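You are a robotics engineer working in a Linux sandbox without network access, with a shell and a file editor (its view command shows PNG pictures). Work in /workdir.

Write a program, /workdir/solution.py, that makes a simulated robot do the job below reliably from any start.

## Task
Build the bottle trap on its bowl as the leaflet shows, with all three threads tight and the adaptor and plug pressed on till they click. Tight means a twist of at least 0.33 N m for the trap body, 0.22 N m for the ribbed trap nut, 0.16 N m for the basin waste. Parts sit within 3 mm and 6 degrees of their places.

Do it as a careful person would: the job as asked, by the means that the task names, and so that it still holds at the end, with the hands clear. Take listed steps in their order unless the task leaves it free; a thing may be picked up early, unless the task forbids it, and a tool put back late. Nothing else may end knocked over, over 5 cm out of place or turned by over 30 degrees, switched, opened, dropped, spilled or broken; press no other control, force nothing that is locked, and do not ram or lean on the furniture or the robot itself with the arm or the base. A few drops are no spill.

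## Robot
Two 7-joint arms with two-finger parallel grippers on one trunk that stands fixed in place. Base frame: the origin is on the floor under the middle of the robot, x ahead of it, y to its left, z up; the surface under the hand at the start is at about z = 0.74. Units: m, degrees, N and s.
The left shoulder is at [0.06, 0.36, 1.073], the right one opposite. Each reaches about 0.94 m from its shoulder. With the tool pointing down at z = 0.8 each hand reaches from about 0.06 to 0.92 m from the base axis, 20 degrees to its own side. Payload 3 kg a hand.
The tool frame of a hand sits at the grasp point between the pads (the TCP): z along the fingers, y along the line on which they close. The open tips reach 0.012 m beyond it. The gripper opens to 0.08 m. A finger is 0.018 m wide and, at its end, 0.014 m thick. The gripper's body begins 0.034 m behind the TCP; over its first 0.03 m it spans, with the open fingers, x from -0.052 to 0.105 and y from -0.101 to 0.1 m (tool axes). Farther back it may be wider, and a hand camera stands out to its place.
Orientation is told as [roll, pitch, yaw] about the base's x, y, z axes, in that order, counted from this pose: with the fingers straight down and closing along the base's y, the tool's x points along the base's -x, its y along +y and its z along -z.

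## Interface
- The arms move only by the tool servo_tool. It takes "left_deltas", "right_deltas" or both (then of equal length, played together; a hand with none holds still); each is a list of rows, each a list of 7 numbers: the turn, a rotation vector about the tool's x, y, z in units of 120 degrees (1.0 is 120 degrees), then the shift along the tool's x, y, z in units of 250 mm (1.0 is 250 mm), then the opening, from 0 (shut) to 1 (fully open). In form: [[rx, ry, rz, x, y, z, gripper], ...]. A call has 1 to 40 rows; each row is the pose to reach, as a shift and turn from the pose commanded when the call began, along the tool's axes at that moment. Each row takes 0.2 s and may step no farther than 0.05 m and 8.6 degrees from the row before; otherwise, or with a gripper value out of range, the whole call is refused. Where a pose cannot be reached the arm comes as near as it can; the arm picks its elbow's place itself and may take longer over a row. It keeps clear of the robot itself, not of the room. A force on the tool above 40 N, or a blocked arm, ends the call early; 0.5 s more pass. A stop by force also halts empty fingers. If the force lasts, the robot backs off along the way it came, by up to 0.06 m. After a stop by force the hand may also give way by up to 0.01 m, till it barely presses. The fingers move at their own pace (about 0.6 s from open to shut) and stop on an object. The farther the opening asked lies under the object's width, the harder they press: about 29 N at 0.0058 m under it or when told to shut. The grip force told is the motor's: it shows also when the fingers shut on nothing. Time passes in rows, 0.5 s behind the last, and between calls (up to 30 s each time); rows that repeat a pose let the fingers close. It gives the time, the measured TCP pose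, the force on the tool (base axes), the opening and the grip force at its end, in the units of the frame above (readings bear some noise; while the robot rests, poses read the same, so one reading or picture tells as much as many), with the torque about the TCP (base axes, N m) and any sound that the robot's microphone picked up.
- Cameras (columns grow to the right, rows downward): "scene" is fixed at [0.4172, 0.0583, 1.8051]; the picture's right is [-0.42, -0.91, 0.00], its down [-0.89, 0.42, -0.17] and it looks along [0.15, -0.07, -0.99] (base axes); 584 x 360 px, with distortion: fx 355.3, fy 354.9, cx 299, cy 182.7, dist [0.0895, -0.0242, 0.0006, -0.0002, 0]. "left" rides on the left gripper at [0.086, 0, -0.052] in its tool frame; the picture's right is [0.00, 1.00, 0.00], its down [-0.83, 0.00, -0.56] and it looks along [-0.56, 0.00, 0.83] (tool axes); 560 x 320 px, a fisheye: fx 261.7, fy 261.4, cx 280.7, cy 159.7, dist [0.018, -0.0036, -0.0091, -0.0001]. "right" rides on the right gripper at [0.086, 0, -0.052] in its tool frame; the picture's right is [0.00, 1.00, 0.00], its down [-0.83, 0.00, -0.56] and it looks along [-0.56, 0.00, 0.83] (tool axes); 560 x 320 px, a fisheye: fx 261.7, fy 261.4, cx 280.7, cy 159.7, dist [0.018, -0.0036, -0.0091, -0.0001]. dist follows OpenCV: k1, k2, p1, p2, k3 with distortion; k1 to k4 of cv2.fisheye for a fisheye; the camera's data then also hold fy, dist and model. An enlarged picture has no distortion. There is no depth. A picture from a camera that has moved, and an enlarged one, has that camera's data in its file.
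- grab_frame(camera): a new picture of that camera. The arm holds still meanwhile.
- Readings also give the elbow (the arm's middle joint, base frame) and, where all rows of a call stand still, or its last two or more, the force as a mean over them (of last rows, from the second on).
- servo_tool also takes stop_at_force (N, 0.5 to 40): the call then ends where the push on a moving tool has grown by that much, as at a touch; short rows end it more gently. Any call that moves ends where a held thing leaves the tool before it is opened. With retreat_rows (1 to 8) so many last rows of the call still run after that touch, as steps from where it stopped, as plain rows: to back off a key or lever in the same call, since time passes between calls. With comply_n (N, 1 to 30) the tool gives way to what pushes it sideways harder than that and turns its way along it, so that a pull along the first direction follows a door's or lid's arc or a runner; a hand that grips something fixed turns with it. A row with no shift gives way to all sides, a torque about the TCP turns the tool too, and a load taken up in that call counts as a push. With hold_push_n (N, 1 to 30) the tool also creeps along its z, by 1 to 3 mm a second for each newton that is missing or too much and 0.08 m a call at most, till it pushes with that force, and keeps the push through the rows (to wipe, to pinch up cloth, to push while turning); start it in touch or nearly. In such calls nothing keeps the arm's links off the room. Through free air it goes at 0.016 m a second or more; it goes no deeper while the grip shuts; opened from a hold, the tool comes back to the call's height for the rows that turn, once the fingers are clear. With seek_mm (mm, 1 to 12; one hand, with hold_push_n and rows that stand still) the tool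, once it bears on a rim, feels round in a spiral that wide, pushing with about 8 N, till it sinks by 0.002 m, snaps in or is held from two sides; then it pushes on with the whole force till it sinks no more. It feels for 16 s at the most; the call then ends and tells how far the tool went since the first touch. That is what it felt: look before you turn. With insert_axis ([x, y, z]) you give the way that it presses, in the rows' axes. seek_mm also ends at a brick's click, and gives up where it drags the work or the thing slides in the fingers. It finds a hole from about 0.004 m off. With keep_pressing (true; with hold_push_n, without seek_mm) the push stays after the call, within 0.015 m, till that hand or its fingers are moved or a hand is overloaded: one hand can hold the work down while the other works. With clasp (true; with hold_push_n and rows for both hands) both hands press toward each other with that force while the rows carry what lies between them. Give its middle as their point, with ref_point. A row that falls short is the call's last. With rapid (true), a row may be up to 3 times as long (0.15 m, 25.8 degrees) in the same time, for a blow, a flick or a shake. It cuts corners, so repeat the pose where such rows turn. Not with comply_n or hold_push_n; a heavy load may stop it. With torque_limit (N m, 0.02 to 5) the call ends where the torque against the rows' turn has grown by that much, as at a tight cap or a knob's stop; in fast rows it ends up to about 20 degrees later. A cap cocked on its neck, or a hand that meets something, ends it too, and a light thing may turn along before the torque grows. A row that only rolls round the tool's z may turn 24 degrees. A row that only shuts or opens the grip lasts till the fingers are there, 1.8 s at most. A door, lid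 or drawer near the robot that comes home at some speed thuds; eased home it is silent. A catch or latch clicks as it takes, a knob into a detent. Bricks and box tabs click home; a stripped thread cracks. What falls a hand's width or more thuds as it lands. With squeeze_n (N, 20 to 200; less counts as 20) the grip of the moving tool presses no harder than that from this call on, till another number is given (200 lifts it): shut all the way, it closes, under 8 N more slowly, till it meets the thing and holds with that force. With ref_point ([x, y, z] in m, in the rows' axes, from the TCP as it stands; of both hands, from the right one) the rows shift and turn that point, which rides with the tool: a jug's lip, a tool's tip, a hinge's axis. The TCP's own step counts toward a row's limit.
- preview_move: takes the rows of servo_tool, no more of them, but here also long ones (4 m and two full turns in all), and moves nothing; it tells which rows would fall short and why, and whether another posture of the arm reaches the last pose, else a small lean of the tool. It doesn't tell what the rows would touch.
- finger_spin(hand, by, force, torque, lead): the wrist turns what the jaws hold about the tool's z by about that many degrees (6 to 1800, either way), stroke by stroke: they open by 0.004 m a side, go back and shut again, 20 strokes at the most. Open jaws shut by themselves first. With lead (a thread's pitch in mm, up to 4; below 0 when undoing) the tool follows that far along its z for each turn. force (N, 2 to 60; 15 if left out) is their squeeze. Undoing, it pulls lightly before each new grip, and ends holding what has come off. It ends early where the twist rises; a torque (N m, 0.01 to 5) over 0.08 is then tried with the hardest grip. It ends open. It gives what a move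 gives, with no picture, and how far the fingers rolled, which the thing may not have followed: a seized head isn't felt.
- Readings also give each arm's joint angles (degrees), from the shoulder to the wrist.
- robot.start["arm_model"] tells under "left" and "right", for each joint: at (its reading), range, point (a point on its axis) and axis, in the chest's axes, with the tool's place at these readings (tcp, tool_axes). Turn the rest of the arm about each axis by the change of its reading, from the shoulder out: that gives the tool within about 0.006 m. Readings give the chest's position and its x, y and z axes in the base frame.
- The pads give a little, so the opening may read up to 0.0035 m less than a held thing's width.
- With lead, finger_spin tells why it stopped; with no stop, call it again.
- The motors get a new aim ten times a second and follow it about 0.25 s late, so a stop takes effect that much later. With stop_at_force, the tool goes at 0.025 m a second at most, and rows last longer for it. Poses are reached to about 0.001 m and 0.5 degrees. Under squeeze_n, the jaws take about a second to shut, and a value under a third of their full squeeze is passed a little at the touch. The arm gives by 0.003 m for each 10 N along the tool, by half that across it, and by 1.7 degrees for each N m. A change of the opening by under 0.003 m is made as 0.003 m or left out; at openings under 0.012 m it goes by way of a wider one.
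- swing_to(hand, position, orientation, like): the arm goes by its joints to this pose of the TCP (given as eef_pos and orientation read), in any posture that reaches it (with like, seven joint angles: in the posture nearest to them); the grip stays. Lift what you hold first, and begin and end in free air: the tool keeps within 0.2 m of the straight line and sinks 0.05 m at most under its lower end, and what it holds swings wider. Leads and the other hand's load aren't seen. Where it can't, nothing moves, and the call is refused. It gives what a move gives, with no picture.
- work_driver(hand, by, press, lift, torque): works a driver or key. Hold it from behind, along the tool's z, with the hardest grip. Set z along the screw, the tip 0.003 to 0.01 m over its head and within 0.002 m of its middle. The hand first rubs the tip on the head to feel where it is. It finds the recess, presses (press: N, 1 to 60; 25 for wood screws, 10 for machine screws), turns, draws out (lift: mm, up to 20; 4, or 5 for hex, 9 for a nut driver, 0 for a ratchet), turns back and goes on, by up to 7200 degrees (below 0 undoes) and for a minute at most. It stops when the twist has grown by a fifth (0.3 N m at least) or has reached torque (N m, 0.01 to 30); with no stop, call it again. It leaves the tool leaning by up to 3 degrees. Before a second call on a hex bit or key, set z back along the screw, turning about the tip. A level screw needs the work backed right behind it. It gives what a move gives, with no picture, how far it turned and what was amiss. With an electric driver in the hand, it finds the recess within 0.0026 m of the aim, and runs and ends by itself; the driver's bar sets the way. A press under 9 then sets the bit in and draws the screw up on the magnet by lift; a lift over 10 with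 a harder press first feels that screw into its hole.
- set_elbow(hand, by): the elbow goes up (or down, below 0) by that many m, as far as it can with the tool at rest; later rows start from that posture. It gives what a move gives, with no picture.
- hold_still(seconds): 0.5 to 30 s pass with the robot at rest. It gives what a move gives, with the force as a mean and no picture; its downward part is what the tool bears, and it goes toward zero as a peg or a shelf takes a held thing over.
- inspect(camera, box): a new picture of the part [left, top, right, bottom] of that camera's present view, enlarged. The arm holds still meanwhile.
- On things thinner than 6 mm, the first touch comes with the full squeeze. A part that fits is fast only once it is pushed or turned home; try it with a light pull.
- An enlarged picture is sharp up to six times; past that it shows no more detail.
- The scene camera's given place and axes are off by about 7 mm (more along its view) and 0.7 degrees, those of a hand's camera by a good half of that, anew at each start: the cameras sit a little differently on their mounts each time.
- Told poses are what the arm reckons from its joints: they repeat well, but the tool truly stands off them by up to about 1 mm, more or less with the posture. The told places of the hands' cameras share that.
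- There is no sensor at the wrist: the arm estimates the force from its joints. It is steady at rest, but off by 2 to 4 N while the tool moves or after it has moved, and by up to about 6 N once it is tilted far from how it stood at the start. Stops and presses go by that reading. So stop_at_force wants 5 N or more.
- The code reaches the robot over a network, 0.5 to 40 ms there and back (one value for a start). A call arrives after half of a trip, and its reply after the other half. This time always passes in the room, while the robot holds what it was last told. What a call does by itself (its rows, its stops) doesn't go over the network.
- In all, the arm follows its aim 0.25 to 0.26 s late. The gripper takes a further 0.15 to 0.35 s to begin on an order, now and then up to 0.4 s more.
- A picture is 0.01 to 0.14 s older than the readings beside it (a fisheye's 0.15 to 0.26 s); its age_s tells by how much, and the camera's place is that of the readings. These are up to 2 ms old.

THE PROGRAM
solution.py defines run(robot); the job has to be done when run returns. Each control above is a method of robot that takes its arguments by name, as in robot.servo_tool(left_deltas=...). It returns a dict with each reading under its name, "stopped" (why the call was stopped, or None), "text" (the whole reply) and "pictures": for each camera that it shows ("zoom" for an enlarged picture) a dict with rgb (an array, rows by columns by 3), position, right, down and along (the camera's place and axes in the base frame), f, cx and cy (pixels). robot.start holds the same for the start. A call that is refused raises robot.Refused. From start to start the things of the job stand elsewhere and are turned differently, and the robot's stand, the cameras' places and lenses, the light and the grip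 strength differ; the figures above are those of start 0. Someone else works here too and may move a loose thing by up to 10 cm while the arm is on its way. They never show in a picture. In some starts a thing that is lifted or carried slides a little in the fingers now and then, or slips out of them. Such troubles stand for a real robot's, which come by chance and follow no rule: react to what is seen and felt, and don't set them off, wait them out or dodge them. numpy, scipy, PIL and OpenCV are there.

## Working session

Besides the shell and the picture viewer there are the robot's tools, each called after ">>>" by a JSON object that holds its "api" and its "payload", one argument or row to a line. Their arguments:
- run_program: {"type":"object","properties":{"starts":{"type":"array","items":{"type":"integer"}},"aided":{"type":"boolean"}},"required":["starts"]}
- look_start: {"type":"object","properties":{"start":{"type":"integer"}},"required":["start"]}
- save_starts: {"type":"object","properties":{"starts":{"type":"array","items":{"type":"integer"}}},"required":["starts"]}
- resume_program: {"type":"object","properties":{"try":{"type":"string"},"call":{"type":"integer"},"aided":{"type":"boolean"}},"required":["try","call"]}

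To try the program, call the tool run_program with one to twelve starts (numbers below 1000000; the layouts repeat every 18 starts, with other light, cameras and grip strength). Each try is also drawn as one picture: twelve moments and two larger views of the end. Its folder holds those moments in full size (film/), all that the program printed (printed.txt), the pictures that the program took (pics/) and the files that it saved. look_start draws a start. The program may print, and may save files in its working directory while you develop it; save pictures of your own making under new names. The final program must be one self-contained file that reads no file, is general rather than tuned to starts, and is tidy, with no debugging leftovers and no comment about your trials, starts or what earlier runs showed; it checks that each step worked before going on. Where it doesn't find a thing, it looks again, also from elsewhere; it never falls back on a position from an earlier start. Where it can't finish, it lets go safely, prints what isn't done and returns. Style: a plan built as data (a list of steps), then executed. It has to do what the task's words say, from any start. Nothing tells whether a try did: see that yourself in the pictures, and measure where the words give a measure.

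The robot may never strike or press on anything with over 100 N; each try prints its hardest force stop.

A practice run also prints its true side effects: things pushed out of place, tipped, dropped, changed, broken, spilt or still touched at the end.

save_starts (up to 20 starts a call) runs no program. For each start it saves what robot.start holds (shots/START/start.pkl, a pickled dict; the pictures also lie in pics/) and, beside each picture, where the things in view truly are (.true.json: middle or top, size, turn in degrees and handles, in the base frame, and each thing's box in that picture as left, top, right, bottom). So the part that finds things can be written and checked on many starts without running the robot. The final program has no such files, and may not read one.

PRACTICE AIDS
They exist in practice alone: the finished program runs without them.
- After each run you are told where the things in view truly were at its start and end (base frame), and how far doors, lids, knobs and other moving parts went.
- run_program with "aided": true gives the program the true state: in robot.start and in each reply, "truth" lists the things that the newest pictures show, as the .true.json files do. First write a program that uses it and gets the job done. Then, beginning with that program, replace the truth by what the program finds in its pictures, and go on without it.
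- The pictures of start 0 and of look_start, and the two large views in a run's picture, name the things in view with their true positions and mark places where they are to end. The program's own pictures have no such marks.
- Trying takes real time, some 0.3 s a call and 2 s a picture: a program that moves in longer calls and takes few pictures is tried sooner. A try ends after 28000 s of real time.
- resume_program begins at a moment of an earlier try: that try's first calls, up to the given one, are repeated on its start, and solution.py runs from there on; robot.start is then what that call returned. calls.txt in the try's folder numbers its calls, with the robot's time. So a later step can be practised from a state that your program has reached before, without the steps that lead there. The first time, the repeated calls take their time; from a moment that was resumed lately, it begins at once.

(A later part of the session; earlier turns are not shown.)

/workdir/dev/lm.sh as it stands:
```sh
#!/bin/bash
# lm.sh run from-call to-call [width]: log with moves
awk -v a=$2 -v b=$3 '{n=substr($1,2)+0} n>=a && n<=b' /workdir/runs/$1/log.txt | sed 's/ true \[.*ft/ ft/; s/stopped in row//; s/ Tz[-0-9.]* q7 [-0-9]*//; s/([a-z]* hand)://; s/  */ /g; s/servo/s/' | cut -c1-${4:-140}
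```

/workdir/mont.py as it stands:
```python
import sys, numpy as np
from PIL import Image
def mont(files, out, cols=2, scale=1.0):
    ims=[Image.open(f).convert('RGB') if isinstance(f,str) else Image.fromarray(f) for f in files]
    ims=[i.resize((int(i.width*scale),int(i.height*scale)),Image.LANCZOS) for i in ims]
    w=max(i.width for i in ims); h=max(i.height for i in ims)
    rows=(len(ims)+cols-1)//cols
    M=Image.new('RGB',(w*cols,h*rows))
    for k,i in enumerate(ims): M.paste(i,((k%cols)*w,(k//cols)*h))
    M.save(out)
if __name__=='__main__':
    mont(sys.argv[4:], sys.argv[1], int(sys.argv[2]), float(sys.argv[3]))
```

```bash
cd /workdir && dev/lm.sh 029_start8 107 136 260; dev/lm.sh 029_start3 133 173 230 | head -24
```

```text
[107 234s] . r s4 [ 731.7 -145.9 902.4] [ 1.3 59.7 115.1] w55.1 F[2.1 2.7 3.7] 
[108 239s] . r s18 [ 735.8 -156.8 947.7] [ -0.1 0.1 107.5] w55.1 F[-0.7 -0.1 0.1] 
[109 239s] ov041_body share 0.66 moved [-0.1 -1.3 -0.5] err [ 0.4 0.8 -0.6] tilt 0/0 ft [0.802, 0.878]
[109 239s] done: err [ 0.4 0.8 -0.6] tilt 0/0 ft [0.802, 0.878]
[109 239s] === 5 screw the trap body tight (try 0) real 312s cpu 28s
[110 244s] . r s14 [ 732.2 -147.7 944.6] [ 0.4 0.4 105. ] w55.1 F[-0.4 0.7 0.1] 
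[111 247s] . r s14 [ 735.4 -157.5 946.7] [ 0.2 -0.3 107.6] w55.1 F[-0.7 -0.4 0.5] 
[112 247s] ov042_body share 0.68 moved [-0.2 0.8 0. ] err [ 0.2 1.6 -0.6] tilt 0/0 ft [0.802, 0.878]
[113 249s] . r s2 [ 733.5 -147.8 920.3] [ 0.4 0.3 105.2] w55.1 F[ 0.3 -0.7 0.7] 
[114 253s] . r s19 [ 733.7 -147.9 875.7] [ 0.4 0.2 105.2] w55.1 F[-1.7 0. 1.6] 
[115 338s] . r finge0 [ 733.9 -148.2 869.8] [ 0. 0.6 22.8] w59.9 F[ 0.2 -0.1 1. ] fingers rolled: 1037.0 | strokes: 9 | stopped: the twist at the wrist rose to the torque asked for
[116 339s] . r s2 [ 733.9 -148.2 869.8] [ 0. 0.6 22.8] w59.9 F[0.2 0. 1.2] 
[117 341s] . r s5 [ 733.5 -148.5 920.3] [ 0. 0.6 22.8] w59.9 F[ 0.1 -0.3 -1.3] 
[118 342s] . r s5 [ 723.4 -151.2 946.6] [ 0.1 -0.1 17.6] w59.9 F[1.2 1.7 1.3] 
[119 342s] ov043_body share 0.78 moved [ 0.2 -0.3 -6.2] err [-0.2 0.7 -0.7] tilt 0/0 ft [0.796, 0.872]
[120 345s] . r s7 [ 732.9 -148.8 917.8] [0.2 0.2 3.2] w59.9 F[-1.1 -0.2 1.4] 
[121 346s] . r s2 [ 732.9 -148.8 917.8] [0.2 0.2 3.2] w70.9 F[-1.3 -0.1 1.6] 
[122 347s] . r s2 [ 732.5 -148.6 892.5] [0.2 0.2 3.2] w70.9 F[-0.4 -1.2 1.7] 
[123 352s] . r s19 [ 732.2 -148.6 847.4] [0.2 0.2 3.2] w70.9 F[ 0.4 -0.1 1.8] 
[124 353s] . r s3 [ 732.3 -148.8 847.7] [0.1 0.1 3.2] w53.5 F[0. 0.4 2.1] 
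[125 354s] . r hold_0 [ 732.3 -148.7 847.7] [0.1 0.1 3.2] w53.5 F[0.1 0.5 1.9] 
[126 355s] . r hold_0 [ 732.3 -148.7 847.7] [0.1 0.1 3.2] w53.5 F[0.1 0.6 1.8] 
[127 356s] . r hold_0 [ 732.3 -148.7 847.7] [0.1 0.1 3.2] w53.5 F[0.1 0.5 1.8] 
[128 357s] . r s2 [ 732.2 -148.8 847.7] [0.2 0.2 1.9] w53.5 F[-0.5 -0.6 2.9] 
[129 358s] . r s2 [ 732.4 -148.8 847.6] [0.2 0.1 1. ] w53.5 F[-0.9 0. 2.8] 
[130 359s] . r s2 [ 732.4 -148.8 847.6] [0.3 0.1 0.5] w53.5 F[-0.5 -0.4 2.8] 
[131 360s] . r hold_0 [ 732.4 -148.8 847.6] [0.3 0.1 0.3] w53.5 F[-0.6 -0.5 2.8] 
[132 361s] . r hold_0 [ 732.4 -148.8 847.6] [0.3 0.1 0.2] w53.5 F[-0.7 -0.4 2.6] 
[133 362s] . r hold_0 [ 732.4 -148.9 847.6] [0.3 0.1 0.2] w53.5 F[-0.7 -0.5 2.7] 
[134 364s] . r s2 [ 732.4 -148.8 847.8] [ 0.3 0.1 -0.8] w71.5 F[-0.5 0.6 1.2] 
[135 365s] . r s6 [ 733. -149.2 917.5] [ 0.3 0.1 -0.8] w71.5 F[ 0. -0.8 1.5] 
[135 365s] done: err [-0.2 1.7 -0.7] tilt 0/0 ft [0.796, 0.872]
[135 365s] === 6 put the inlet pipe onto the trap body (try 0) real 589s cpu 30s
[135 365s] choose pipe ('right', 0, 0, [0.0, 1.0, 0.0])
[136 369s] . r s9 [663.3 0.4 899.3] [0.1 0.1 0. ] w71.5 F[ 0.6 -0.3 1. ] 
[133 325s] . l s3 [536. 4.1 903.2] [ -1.2 -75.4 -124.1] w55.1 F[-0.1 1.6 -1.7] 
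[134 330s] . l s23 [540.2 7.9 946.7] [ 0.2 0.2 -127.4] w55.1 F[ 1.3 -0.7 -1.1] 
[135 330s] ov045_body share 0.79 moved [-0.4 0.6 -0.4] err [ 0.9 1.3 -0.6] tilt 0/0 ft [0.802, 0.878]
[135 330s] done: err [ 0.9 1.3 -0.6] tilt 0/0 ft [0.802, 0.878]
[135 330s] === 5 screw the trap body tight (try 0) real 452s cpu 43s
[136 340s] . l s40 [ 375. 521.2 1134.8] [ 4.5 2.5 20. ] w55.1 F[ 2.8 -1.2 0.5] 
[137 342s] . l s5 [ 361.7 561.1 1149.6] [ 0. -0.3 30. ] w55.1 F[ 1.5 -1.9 0.3] 
[138 347s] . r s24 [535. 1.6 947. ] [ 0.2 0.4 -29.9] w47.0 F[ 2.1 0.3 -1.4] 
[139 349s] . r s5 [524.8 4.3 946.5] [ 0.1 -0.1 -23.1] w47.0 F[ 1.9 -0.1 0.6] 
[140 349s] ov046_body share 0.73 moved [ 0.2 -1.2 -1. ] err [ 1.2 0.2 -1.6] tilt 0/0 ft [0.802, 0.878]
[141 351s] . r s2 [524.8 4.3 946.4] [ 0.1 -0.1 -23.1] w56.2 F[ 1.8 -0.1 0.6] 
[142 352s] . r s3 [534. 0.3 919.1] [ 0. 0.4 -30.4] w56.2 F[ 0.6 -0.4 1.2] 
[143 356s] . r s19 [534.4 -0.1 874.1] [ 0. 0.4 -30.4] w56.2 F[0.7 0. 1.5] 
[144 442s] . r finge0 [534. 0.1 869.4] [ -0.1 0.5 -33.3] w59.9 F[ 0.8 -1.5 -0.4] fingers rolled: 928.0 | strokes: 8 | stopped: the twist at the wrist rose to the torque asked for
[145 443s] . r s3 [534. 0.1 869.2] [ -0.1 0.4 -23.9] w59.9 F[-0.9 0.3 0.6] 
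[146 445s] . r s5 [534.1 0.3 919.7] [ -0.1 0.5 -24. ] w59.9 F[1. 0.5 0. ] 
[147 446s] . r s6 [525. 3.8 945.6] [ -0.1 -0.2 -22.9] w59.9 F[-0.1 1.6 -1. ] 
[148 446s] ov047_body share 0.72 moved [-0.9 -0.2 -6.3] err [ 0.6 0.5 -1.7] tilt 1/0 ft [0.796, 0.872]
[149 454s] . r s29 [534.1 0. 916.6] [ 0.5 -0.2 124.3] w59.9 F[ 2.4 -0.4 1.2] 
[150 455s] . r s2 [534.1 0. 916.6] [ 0.5 -0.2 124.3] w71.0 F[ 2.4 -0.3 1.2] 
[151 456s] . r s2 [533.9 -0.5 890.9] [ 0.4 -0.2 124.3] w71.0 F[ 1.1 -2.2 1.5] 
[152 460s] . r s19 [534.2 -0.1 846. ] [ 0.5 -0.2 124.3] w71.0 F[-0.3 0.2 -0.6] 
[153 462s] . r s3 [534.1 -0.2 846.1] [ 0.4 -0.2 124.3] w53.7 F[ 0.1 0.1 -0.7] 
[154 463s] . r hold_0 [534.1 -0.2 846.1] [ 0.4 -0.2 124.3] w53.7 F[ 0.1 0.1 -0.6] 
```

```bash
cd /workdir && R=runs/029_start8; python3 mont.py view/a.png 3 0.75 $R/ov055_slip.jpg $R/ov057_slip.jpg $R/ov061_slip.jpg $R/ov063_nut.jpg $R/ov065_nut.jpg $R/ov051_cone.jpg; dev/lm.sh 029_start8 172 191 170; ls runs/029_start8 | grep -v "^ov"; cat dev/r1.py | head -30
```

```text
[172 428s] . r s2 [791.8 1. 813.8] [ -0.3 -14.9 15. ] w56.4 F[0.6 0.2 2.2] 
[173 432s] . r s19 [792. 0.7 768.4] [ -0.2 -14.9 14.9] w56.4 F[-0.5 0.7 2. ] 
[174 435s] . r s3 [792. 0.6 768.3] [ -0.2 -14.9 14.9] w39.1 F[-0.3 0.6 2.1] 
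[175 436s] . r s3 [792.3 0.9 799.1] [ -0.2 -14.9 14.9] w39.1 F[-1. 0.8 0.5] 
[176 439s] . r s11 [ 733.4 -149.6 955.6] [ -0.6 -15. 15.2] w39.1 F[-1.8 1.3 0.5] 
[177 439s] ov055_slip share 0.64 moved [-1.6 -1. 2. ] err [-1.5 1. 0.6] tilt 4/4 ft [0.948, 0.954]
[177 439s] ov056_pipe share 0.67 moved [-0.2 0.5 0. ] err [ 0.2 1.3 -0.8] tilt 0/0 ft [0.82, 0.908]
[178 441s] . r s4 [ 733.9 -149. 921.8] [ 2.9 -15.3 14.2] w39.1 F[-0.4 0.9 1.7] 
[179 442s] . r s18 [ 733.8 -148.9 908.5] [ 2.9 -15.2 14.2] w39.0 F[-0.5 0.2 2. ] 7 TOUCH
[180 444s] . r s14 [ 734.3 -148.7 908.1] [ 2.9 -15.2 14.2] w39.0 F[-1.8 -0.1 0.7] 3 TOUCH
[181 445s] . r s4 [ 734.4 -148.1 937.8] [ 3.3 -15. 14.1] w39.0 F[-0.4 0. 1.8] 
[181 445s] MISHAP the slip ring caught on its way down
[181 445s] === 8 put the slip ring onto the inlet pipe (try 1) real 737s cpu 38s
[182 447s] . r s5 [ 734.1 -149.1 952.3] [ 3.3 -15. 14.1] w39.0 F[ 0.5 -0.9 0.6] 
[183 447s] ov057_slip share 0.64 moved [16.8 7.2 -3.1] err [15.3 7.1 -2.9] tilt 17/22 ft [0.938, 0.959]
[183 447s] ov058_pipe share 0.61 moved [-0. -0.7 -0. ] err [ 0.2 0.6 -0.9] tilt 0/0 ft [0.82, 0.908]
[184 452s] . r s23 [ 740.9 -167.3 950.6] [ 2.2 -31.7 103.6] w39.0 F[ 0. -0.3 -1. ] 
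[185 452s] ov059_slip share 0.66 moved [-3. 20.2 -0.2] err [-9.3 36.5 1.5] tilt 0/5 ft [0.943, 0.951]
[185 452s] ov060_pipe share 0.76 moved [-0.7 0.8 0.1] err [-0.5 1.5 -0.8] tilt 0/0 ft [0.82, 0.908]
[186 454s] . r s4 [ 743. -186.1 920.5] [ 1.8 -31.5 103.8] w39.0 F[-0.3 1.2 0.9] 
[187 458s] . r s18 [ 742.8 -186.2 877.8] [ 1.8 -31.5 103.8] w39.0 F[-1.2 -2. 4. ] 
[188 459s] . r s2 [ 742.8 -186.3 877.8] [ 1.8 -31.5 103.8] w55.0 F[-1. -1.8 2.8] 
[189 461s] . r s5 [ 742.4 -186.4 936.9] [ 1.8 -31.5 103.8] w55.0 F[ 1.8 -0.2 0.5] 
[190 463s] . r s10 [ 730.8 -157.4 966. ] [ 0. -0.2 77.3] w55.0 F[ 0.9 -1.2 -0.2] 
[191 463s] ov061_slip share 0.85 moved [ 1.1 -0.3 -4. ] err [-24.1 94.2 120.3] tilt 2/180 ft [0.752, 0.756]
[191 463s] done: err [-24.1 94.2 120.3] tilt 2/180 ft [0.752, 0.756]
[191 463s] === 9 put the trap nut onto the inlet pipe (try 0) real 771s cpu 39s
[191 463s] choose nut ('right', 45, 0, [0.87, -0.5, 0.0])
calls.txt
film
film.png
log.txt
pics
printed.txt
shots.pkl
solution.py
state0.pkl
state1.pkl
state10.pkl
state11.pkl
state12.pkl
state2.pkl
state3.pkl
state4.pkl
state5.pkl
state6.pkl
state7.pkl
state8.pkl
state9.pkl
exec(open('/workdir/dev/replay.py').read())
R=list(records('027_start0'))
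for lo,fl in ((10,13.5),(12,13.5),(13,13.5),(13,15),(13,12)):
    S=Shape(Lathe((0,lo),(27,lo),(27,39.4),(24,39.4),(24,51),(21.5,51),(21.5,fl),(0,fl)))
    out=[match(S,g,p,c,.018,d) for tag,n,p,g,c,reach,d,share,pose,t in R[:6]+R[12:18]]
    print(lo,fl,' '.join('%.2f'%o[0] for o in out), np.mean([o[0] for o in out]).round(3))
for (q,pose),r in zip(out,R[:6]+R[12:18]): print(q.round(2), (apply(pose,UP*.026)-[.683,0,.778])@r[2].pose[:3,:3]*1e3)
```

View /workdir/view/a.png

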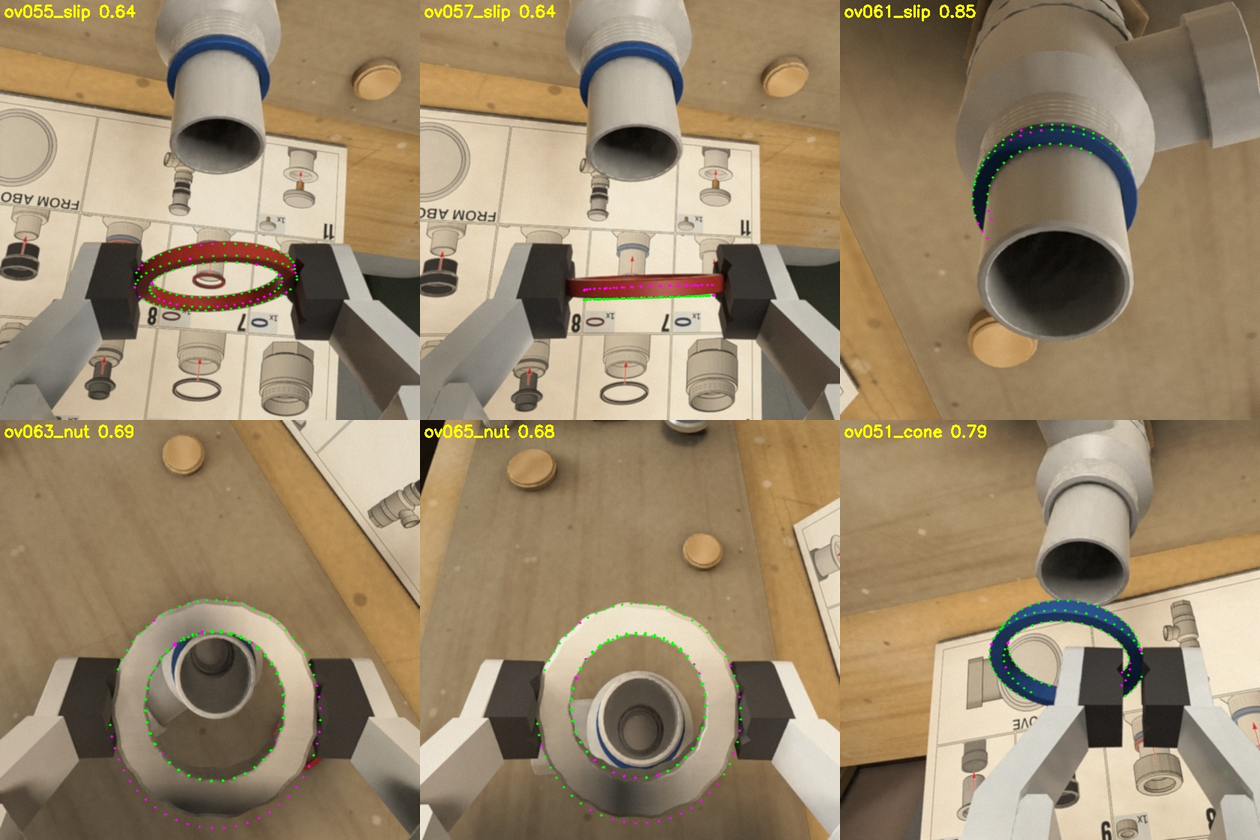

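```bash
cd /workdir && dev/lm.sh 029_start8 217 272 200 | grep -v hold_; echo; dev/lm.sh 029_start3 190 226 170 | grep -v hold_
```

```text
[217 511s] ov071_nut share 0.73 moved [-0.5 0.6 -0.9] err [-0.5 0.5 -2.3] tilt 1/10 ft [0.941, 0.97]
[217 511s] ov072_pipe share 0.70 moved [-0.4 -0.9 -0.1] err [-1. -0.8 -2.7] tilt 1/2 ft [0.82, 0.909]
[218 513s] . r s3 [ 732.6 -154.9 934. ] [ -3.1 56.8 -108.1] w48.0 F[0.8 1.6 1.5] 
[219 518s] . r s21 [ 732.7 -155. 889.1] [ -3.1 56.8 -108. ] w48.0 F[0.9 3. 2.8] 21 TOUCH
[220 519s] . r s2 [ 732.7 -155. 889. ] [ -3.1 56.8 -108. ] w64.0 F[1.3 2.6 2.1] 
[221 520s] . r s5 [ 732.8 -154.8 935. ] [ -3.1 56.8 -108.1] w64.0 F[-0.4 2. 0. ] 
[222 529s] . r s40 [ 737.3 -155.2 949. ] [ 20.1 -16.6 43.9] w64.0 F[0.8 0.4 2.1] 
[223 535s] . r s27 [ 740.1 -156.1 957.8] [ 0.1 0.1 137.3] w64.0 F[-0.2 -0.4 2.1] 
[224 535s] ov073_nut share 0.64 moved [1.3 0.9 1.4] err [1. 1. 0.8] tilt 4/0 ft [0.869, 0.889]
[224 535s] done: err [1. 1. 0.8] tilt 4/0 ft [0.869, 0.889]
[224 535s] === 10 screw the trap nut tight (try 0) real 906s cpu 43s
[225 538s] . r s9 [ 733.7 -147.8 959.5] [ 1. 4. 135.1] w64.0 F[ 0.7 -2.2 0.7] 
[226 540s] . r s8 [ 741.5 -155.4 959.3] [ 0. 0.1 137.3] w64.0 F[-0.6 0.2 0.2] 
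[227 540s] ov074_nut share 0.66 moved [ 0.3 -0.2 -0.2] err [1.2 0.7 0.6] tilt 4/0 ft [0.869, 0.889]
[228 541s] . r s2 [ 733.9 -148. 934.4] [ -0.3 3.8 135. ] w64.0 F[ 0.2 -0.6 1.3] 
[229 546s] . r s19 [ 733.8 -148.7 888.9] [ -0.3 3.8 135. ] w64.0 F[-0.2 0. 4.3] 
[230 614s] . r finge0 [ 729.7 -148.4 884. ] [-2. -2.8 -0.4] w73.0 F[ 0.6 -0.5 0.6] fingers rolled: 893.0 | strokes: 7 | stopped: the twist at the wrist rose to the torque asked for
[231 615s] . r s2 [ 729.8 -148.8 884. ] [-2.1 -2.8 2.8] w73.0 F[-0.5 -0.2 0.6] 
[232 616s] . r s5 [ 729.4 -148.2 934.1] [-2.1 -2.7 2.8] w73.0 F[-0.6 -0.3 1.5] 
[233 618s] . r s6 [ 726.1 -151.8 959.4] [ 0. 0.2 17.5] w73.0 F[-1.1 -0.8 1.7] 
[234 618s] ov075_nut share 0.71 moved [-2. 0.6 -7.1] err [ 0.2 1.1 -0.5] tilt 4/0 ft [0.863, 0.883]
[235 620s] . r s5 [ 733.3 -148.3 950.2] [-0.7 3.7 15.2] w73.0 F[-1.7 -0.9 1.5] 
[236 621s] . r s2 [ 733.3 -148.3 950.3] [-0.7 3.7 15.2] w64.9 F[-1.5 -0.8 1.3] 
[237 622s] . r s2 [ 733.5 -148.2 925. ] [-0.7 3.9 15.2] w64.9 F[ 0.2 -0.5 2. ] 
[238 626s] . r s19 [ 733.6 -148.4 880.6] [-0.7 3.9 15.2] w64.9 F[-0.3 -0.6 3.1] 
[239 628s] . r s3 [ 733.6 -148.4 880.6] [-0.6 3.9 15.2] w48.2 F[-0.2 -1. 3.2] 
[243 632s] . r s2 [ 733.6 -148.4 880.6] [-0.5 3.9 14.3] w48.2 F[ 0.1 -0.7 2.5] 
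[244 633s] . r s2 [ 733.6 -148.4 880.6] [-0.5 3.9 13.7] w48.2 F[-0.2 -1.4 2.7] 
[248 637s] . r s2 [ 734.2 -148.5 880.7] [-0.8 3.9 12.5] w65.3 F[0.9 0.7 1.3] 
[249 639s] . r s6 [ 733.8 -148.4 950.6] [-0.8 3.9 12.5] w65.3 F[-0.3 -0.4 0.4] 
[249 639s] done: err [ 0.2 1.1 -0.5] tilt 4/0 ft [0.863, 0.883]
[249 639s] === 11 put the adaptor onto the inlet pipe (try 0) real 1162s cpu 45s
[249 639s] choose adaptor ('right', 0, 0, [-0.26, 0.97, 0.0])
[250 643s] . r s16 [ 573.4 -477.7 854.7] [ 0. 0. 15.2] w65.3 F[1.6 0.4 1.4] 
[251 643s] ov076_adaptor share 0.73 moved [-2.1 0.2 -0.2] err [ 0.5 1.1 -0.7] tilt 1/0 ft [0.752, 0.788]
[252 644s] . r s2 [ 570.6 -476.5 828.7] [ 0. 0. 15.2] w65.3 F[0. 0.2 2.1] 
[253 649s] . r s19 [ 570.7 -476.7 784.1] [ 0. 0. 15.2] w65.3 F[0. 0. 3.2] 
[254 651s] . r s3 [ 570.7 -476.7 783.9] [ 0. 0. 14.8] w48.4 F[0.2 0.5 2.7] 
[255 652s] . r s4 [ 570.5 -476.2 814.3] [ 0. 0. 14.8] w48.4 F[ 0. 0.3 -0.9] 
[256 656s] . r s17 [ 734. -149.4 976.5] [ 0.2 0. 14.7] w48.4 F[-1. -0.1 1. ] 
[257 656s] ov077_adaptor share 0.52 moved [-1.8 -0.3 1.1] err [-0.8 1.2 0.3] tilt 1/0 ft [0.945, 0.981]
[257 656s] ov078_pipe share 0.59 moved [0.3 0.9 2.6] err [ 0.3 0.1 -0.1] tilt 1/0 ft [0.82, 0.908]
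[258 658s] . r s4 [ 734.5 -150.1 945.5] [-0.2 -0.4 14.6] w48.4 F[ 0.1 -0.9 2.4] 
[259 661s] . r s10 [ 735.2 -148.9 932. ] [ 0.2 -0.6 14.7] w48.4 F[-1.2 -0.4 3.1] 10 TOUCH
[260 662s] . r s2 [ 735.2 -148.9 932. ] [ 0.2 -0.6 14.7] w64.4 F[-1.2 -0.6 3.2] 
[261 663s] . r s3 [ 735. -148.7 962.1] [ 0.2 -0.7 14.7] w64.4 F[-1.1 -0.4 2.1] 
[262 665s] . r s5 [ 724.7 -151.9 1005.7] [ 0.2 -0.1 17.5] w64.4 F[-0.4 -0.7 1.2] 
[263 665s] ov079_adaptor share 0.78 moved [ 0.3 0.3 -1.2] err [ 0.1 0.7 -0.6] tilt 2/1 ft [0.899, 0.937]
[263 665s] done: err [ 0.1 0.7 -0.6] tilt 2/1 ft [0.899, 0.937]
[263 665s] === 12 press the adaptor on till it clicks (try 0) real 1214s cpu 47s
[264 667s] . r s4 [ 732.3 -149.4 1002. ] [-0.1 -1.8 15.3] w64.4 F[-1.5 -0.8 2. ] 
[265 668s] . r s4 [ 724.9 -151.4 1004.1] [ 0. 0. 17.5] w64.4 F[-0.1 0.3 1.7] 
[266 668s] ov080_adaptor share 0.78 moved [-0.3 0.1 0.2] err [-0.3 0.8 -0.4] tilt 2/1 ft [0.899, 0.937]
[267 670s] . r s2 [ 724.9 -151.3 1004. ] [ 0. 0. 17.5] w36.4 F[0.2 0.3 1.5] 
[268 671s] . r s5 [ 732.1 -149.2 952.2] [ 0. 0.2 15.2] w36.4 F[ 0.1 -1. 1.1] 
[269 678s] . r s32 [ 734.3 -148.4 937.8] [ 0. -0.5 15.2] w36.4 F[-3.9 -2.3 26.8] heard: snap
[270 680s] . r s5 [ 732.2 -148.4 971. ] [ 0. 0. 15.2] w36.4 F[ 0. -0.7 -0.2] 
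[270 680s] MISHAP the right arm fell short
[270 680s] END real 1253s cpu 48s

[190 526s] ov053_pipe share 0.84 moved [0.7 0.4 0.5] err [1.4 0.5 0.1] tilt 0/0 ft [0.82, 0.908]
[190 526s] done: err [1.4 0.5 0.1] tilt 0/0 ft [0.82, 0.908]
[190 526s] === 7 put the cone seal onto the inlet pipe (try 0) real 845s cpu 48s
[190 526s] choose cone ('left', 0, -16.6, [-0.26, 0.97, 0.0])
[191 534s] . l s26 [ 427.7 -165.8 840. ] [ 0.1 0.1 15. ] w47.5 F[2.3 0.2 1.2] 
[192 536s] . l s2 [ 427.7 -165.8 840. ] [ 0.1 0.1 15. ] w66.4 F[2.3 0.3 1.1] 
[193 536s] ov054_cone share 0.98 moved [ 0.4 -0.1 1.3] err [ 0.3 -0.1 1.4] tilt 0/0 ft [0.761, 0.766]
[194 538s] . l s2 [ 427.7 -165.8 840. ] [ 0.1 0.1 15. ] w14.6 F[2.4 0.3 1.1] 
[195 539s] . l s2 [ 428.4 -166. 815.2] [ 0.1 0.1 15. ] w14.6 F[0.8 0.1 0.8] 
[196 543s] . l s19 [ 427.8 -166.3 777. ] [ 0.2 0.1 15. ] w14.6 F[0.5 0.3 0.2] 17 TOUCH
[197 545s] . l s3 [ 427.8 -166.3 777.3] [ 0.2 0.1 15. ] w4.6 F[0.2 0.3 0.4] 
[198 546s] . l s3 [ 428. -165.9 807.3] [ 0.2 0.1 15. ] w4.6 F[1.7 1.4 0.4] 
[199 548s] . l s25 [ 435.1 -157.3 833.2] [-4.2 -4.8 11.9] w0.0 F[ 0.9 -1.3 -0.6] 3 the held thing left the tool; the commanded pose is now the measured one
[199 548s] MISHAP the cone seal slipped out of the fingers
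[199 548s] === 7 put the cone seal onto the inlet pipe (try 1) real 876s cpu 51s
[200 554s] . l s30 [ 359.6 560.1 1150.1] [ 0.1 -0.3 29.7] w0.0 F[ 1.6 0.2 -1.3] 
[201 558s] . r s19 [ 374.6 -131.5 996.8] [ 0. -0.2 -9.7] w71.6 F[ 0.6 -1.2 2.2] 
[203 563s] . r s18 [ 412.6 -196.4 996.7] [ 0.1 -0.1 70.5] w71.6 F[0.7 1.1 1. ] 
[204 563s] hunt cone x1 0.66 0s err [ 0.2 -0.9 0.4] tilt 14/25 ft [0.749, 0.776] [np.float64(0.0), np.float64(0.0)]
[205 566s] . r s9 [ 428.8 -164.3 843.6] [ 0.1 0.2 88.3] w71.6 F[-1.6 0.2 0.5] 
[206 566s] ov055_cone share 0.98 moved [-0.2 1.2 -0.3] err [0.2 0. 0. ] tilt 24/25 ft [0.749, 0.776]
[206 566s] choose cone ('left', 0, 16.6, [-0.26, 0.97, 0.0])
[207 573s] . r s20 [ 359.6 -559.3 1150. ] [ -0.2 0. -30. ] w71.6 F[-1.1 0.5 -0.8] 
[208 579s] . l s29 [ 426. -146.3 844.7] [ 0. -0.1 14. ] w0.0 F[ 0.5 -0.4 0.1] 
[209 581s] . l s2 [ 426.1 -146.2 844.8] [ 0. -0.1 14. ] w65.9 F[ 0.5 -0.5 0. ] 
[210 581s] ov056_cone share 0.99 moved [-0.3 -0.6 1.3] err [-0.2 -0.6 1.3] tilt 25/25 ft [0.749, 0.776]
[211 583s] . l s2 [ 426.1 -146.2 844.8] [ 0. -0.1 14. ] w14.0 F[ 0.5 -0.4 0. ] 
[212 584s] . l s2 [ 426.3 -146.6 821.7] [ 0. -0.1 13.5] w14.0 F[ 0.8 -1.2 1. ] 
[213 588s] . l s19 [ 426.5 -146.8 776.9] [-0.1 -0.1 13.5] w14.0 F[1. 0.1 1.5] 
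[214 590s] . l s3 [ 426.3 -146.8 776.9] [-0.1 -0.1 13.5] w4.6 F[1.1 0. 0.3] 
[215 591s] . l s4 [ 426.4 -146.8 807.1] [-0.1 -0.1 13.5] w4.6 F[ 1.7 0.5 -0.5] 
[216 597s] . l s25 [533.6 17.6 956.9] [0.2 0. 0. ] w4.6 F[ 0.8 -0.5 0.3] 
[217 597s] ov057_cone share 0.78 moved [-2.6 1. -3.1] err [-0.8 0.6 1.7] tilt 14/14 ft [0.936, 0.954]
[217 597s] ov058_pipe share 0.77 moved [-1. -0.4 0.7] err [0.5 0.1 0.8] tilt 0/0 ft [0.82, 0.908]
[218 603s] . l s23 [543. 15.8 956.9] [-12.3 -5.5 -28.3] w4.6 F[ 1.7 0.3 -1.4] 
[219 603s] ov059_cone share 0.83 moved [ 0.7 -0.8 -0.4] err [-0.4 1.1 1.9] tilt 1/1 ft [0.945, 0.951]
[219 603s] ov060_pipe share 0.75 moved [ 0.5 0.1 -0.1] err [1. 0.2 0.7] tilt 0/0 ft [0.82, 0.908]
[220 604s] . l s3 [543. 16. 927.4] [-12.8 -4.9 -28.2] w4.9 F[ 1.8 1.2 -0.2] 
[221 606s] . l s20 [543.8 15.3 919.8] [-12.8 -5. -28.2] w4.9 F[ 2.1 -2.2 -0.2] 5 TOUCH
[222 607s] . l s2 [543.1 15.8 920. ] [-12.8 -5. -28.2] w11.9 F[ 1.3 -1.4 -0.5] 
[223 608s] . l s4 [542.5 15.6 949.4] [-12.8 -5. -28.2] w11.9 F[ 2.3 2.2 -0.6] 
[224 614s] . l s25 [525.5 -3.3 960.8] [ 0. 0.1 22.9] w11.9 F[2.5 0.6 0.5] 
[225 614s] ov061_cone share 0.91 moved [ 1.1 -0. -6.6] err [ 0.9 0.4 -37.6] tilt 1/14 ft [0.896, 0.914]
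[225 614s] done: err [ 0.9 0.4 -37.6] tilt 1/14 ft [0.896, 0.914]
[225 614s] === 8 put the slip ring onto the inlet pipe (try 0) real 972s cpu 56s
[225 614s] choose slip ('left', 0, 0, [-0.5, 0.87, 0.0])
[226 620s] . l s22 [593.3 150.3 838. ] [ 0. 0. 30.2] w11.9 F[ 1.8 -1.1 1.2] 
```

```bash
cd /workdir && cat runs/02[6-9]*/log.txt | grep '  \. ' | sed 's/.*q7 [-0-9]* *//; s/[0-9][0-9.]*/N/g' | sort | uniq -c | sort -rn | head -20; grep -h -o -E "(stopped in row|out of reach|fall short|falls short|fell short)[^|]*" runs/0{1,2}*/printed.txt | sed 's/[0-9][0-9.]*/N/g' | sort | uniq -c | sort -rn | head -20; dev/lm.sh 029_start8 155 168; grep -h END runs/02[6-9]*/log.txt; nproc
```

```text
    572 
     24 stopped in row N (right hand): TOUCH
     15 stopped in row N (left hand): TOUCH
      3 fingers rolled: N | strokes: N | stopped: the twist at the wrist rose to the torque asked for
      2 stopped in row N (left hand): the held thing left the tool; the commanded pose is now the measured one
      1 stopped in row N (right hand): the held thing left the tool; the commanded pose is now the measured one
      1 heard: snap
     12 stopped in row N (left hand): TOUCH
      8 stopped in row N (right hand): TOUCH
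      4 out of reach, approached as far as the arm can: row N (row N: joint N at its end (N is at the shoulder); short by N m and N degrees) 
      2 stopped in row N (left hand): the held thing left the tool; the commanded pose is now the measured one
      2 stopped in row N (left hand): the force on the tool passed its limit at N N (the readings are from after the stop); the commanded pose is now the measured one
      1 stopped in row N (right hand): the held thing left the tool; the commanded pose is now the measured one
      1 fell short
[155 400s] ov050_cone share 0.97 moved [-2.2 0.2 0.1] err [0. 1. 0.1] tilt 0/0 ft [0.761, 0.766]
[156 402s] . r s2 [ 629.6 -282.6 838.8] [ 0.4 -0.1 -14.9] w14.4 F[0.4 0.7 1.8] 
[157 403s] . r s2 [ 627.5 -283.8 815.3] [ -0.1 0. -14.9] w14.4 F[-0.2 0.4 2. ] 
[158 407s] . r s19 [ 627.2 -283.3 776.1] [ -0.1 0. -14.9] w14.4 F[ 0. -1.6 0.9] 18 TOUCH
[159 410s] . r s3 [ 627.3 -283.3 776.3] [ -0.1 0. -14.9] w4.8 F[ 0.6 -1.8 0.6] 
[160 411s] . r s4 [ 626.7 -283.5 806.4] [ -0.1 0.1 -14.9] w4.8 F[-0.5 0.3 0.6] 
[161 414s] . r s12 [ 738. -133.7 955.2] [ -0.1 0.1 -14.9] w4.9 F[-1.2 -2. 1. ] 
[162 414s] ov051_cone share 0.79 moved [-0.7 -0.1 -6.3] err [-1. 1.1 -0. ] tilt 1/1 ft [0.939, 0.945]
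[162 414s] ov052_pipe share 0.70 moved [-0.3 -0.3 -0. ] err [ 0.4 0.7 -0.8] tilt 0/0 ft [0.82, 0.908]
[163 416s] . r s3 [ 739.1 -133. 930.9] [ -1.3 0.5 -14.9] w4.9 F[-0.8 -0.3 2.3] 
[164 417s] . r s20 [ 739.2 -133.1 920.3] [ -1.3 0.5 -15. ] w4.9 F[-1. -0.4 3.4] 7 TOUCH
[165 418s] . r s2 [ 739.2 -133.1 920.2] [ -1.3 0.5 -15. ] w11.9 F[0.3 0.1 2.2] 
[166 420s] . r s4 [ 738.9 -133.3 950. ] [ -1.3 0.5 -15. ] w11.9 F[-0.1 0.1 1.3] 
[167 421s] . r s5 [ 724.7 -147.6 960.5] [ -0.1 0. -12.8] w11.9 F[ 0.3 -0.1 -0.1] 
[168 421s] ov053_cone share 0.95 moved [-0.7 0.9 -0.3] err [-0. 1.3 -0.2] tilt 3/0 ft [0.872, 0.877]
[168 421s] done: err [-0. 1.3 -0.2] tilt 3/0 ft [0.872, 0.877]
[168 421s] === 8 put the slip ring onto the inlet pipe (try 0) real 694s cpu 36s
[168 421s] choose slip ('right', -15, 0, [-0.26, 0.97, 0.0])
[2 2s] END real 4s cpu 0s
[57 140s] END real 279s cpu 103s
[118 251s] END real 401s cpu 32s
[138 324s] END real 493s cpu 44s
[254 671s] END real 1110s cpu 60s
[270 680s] END real 1253s cpu 48s
2
```

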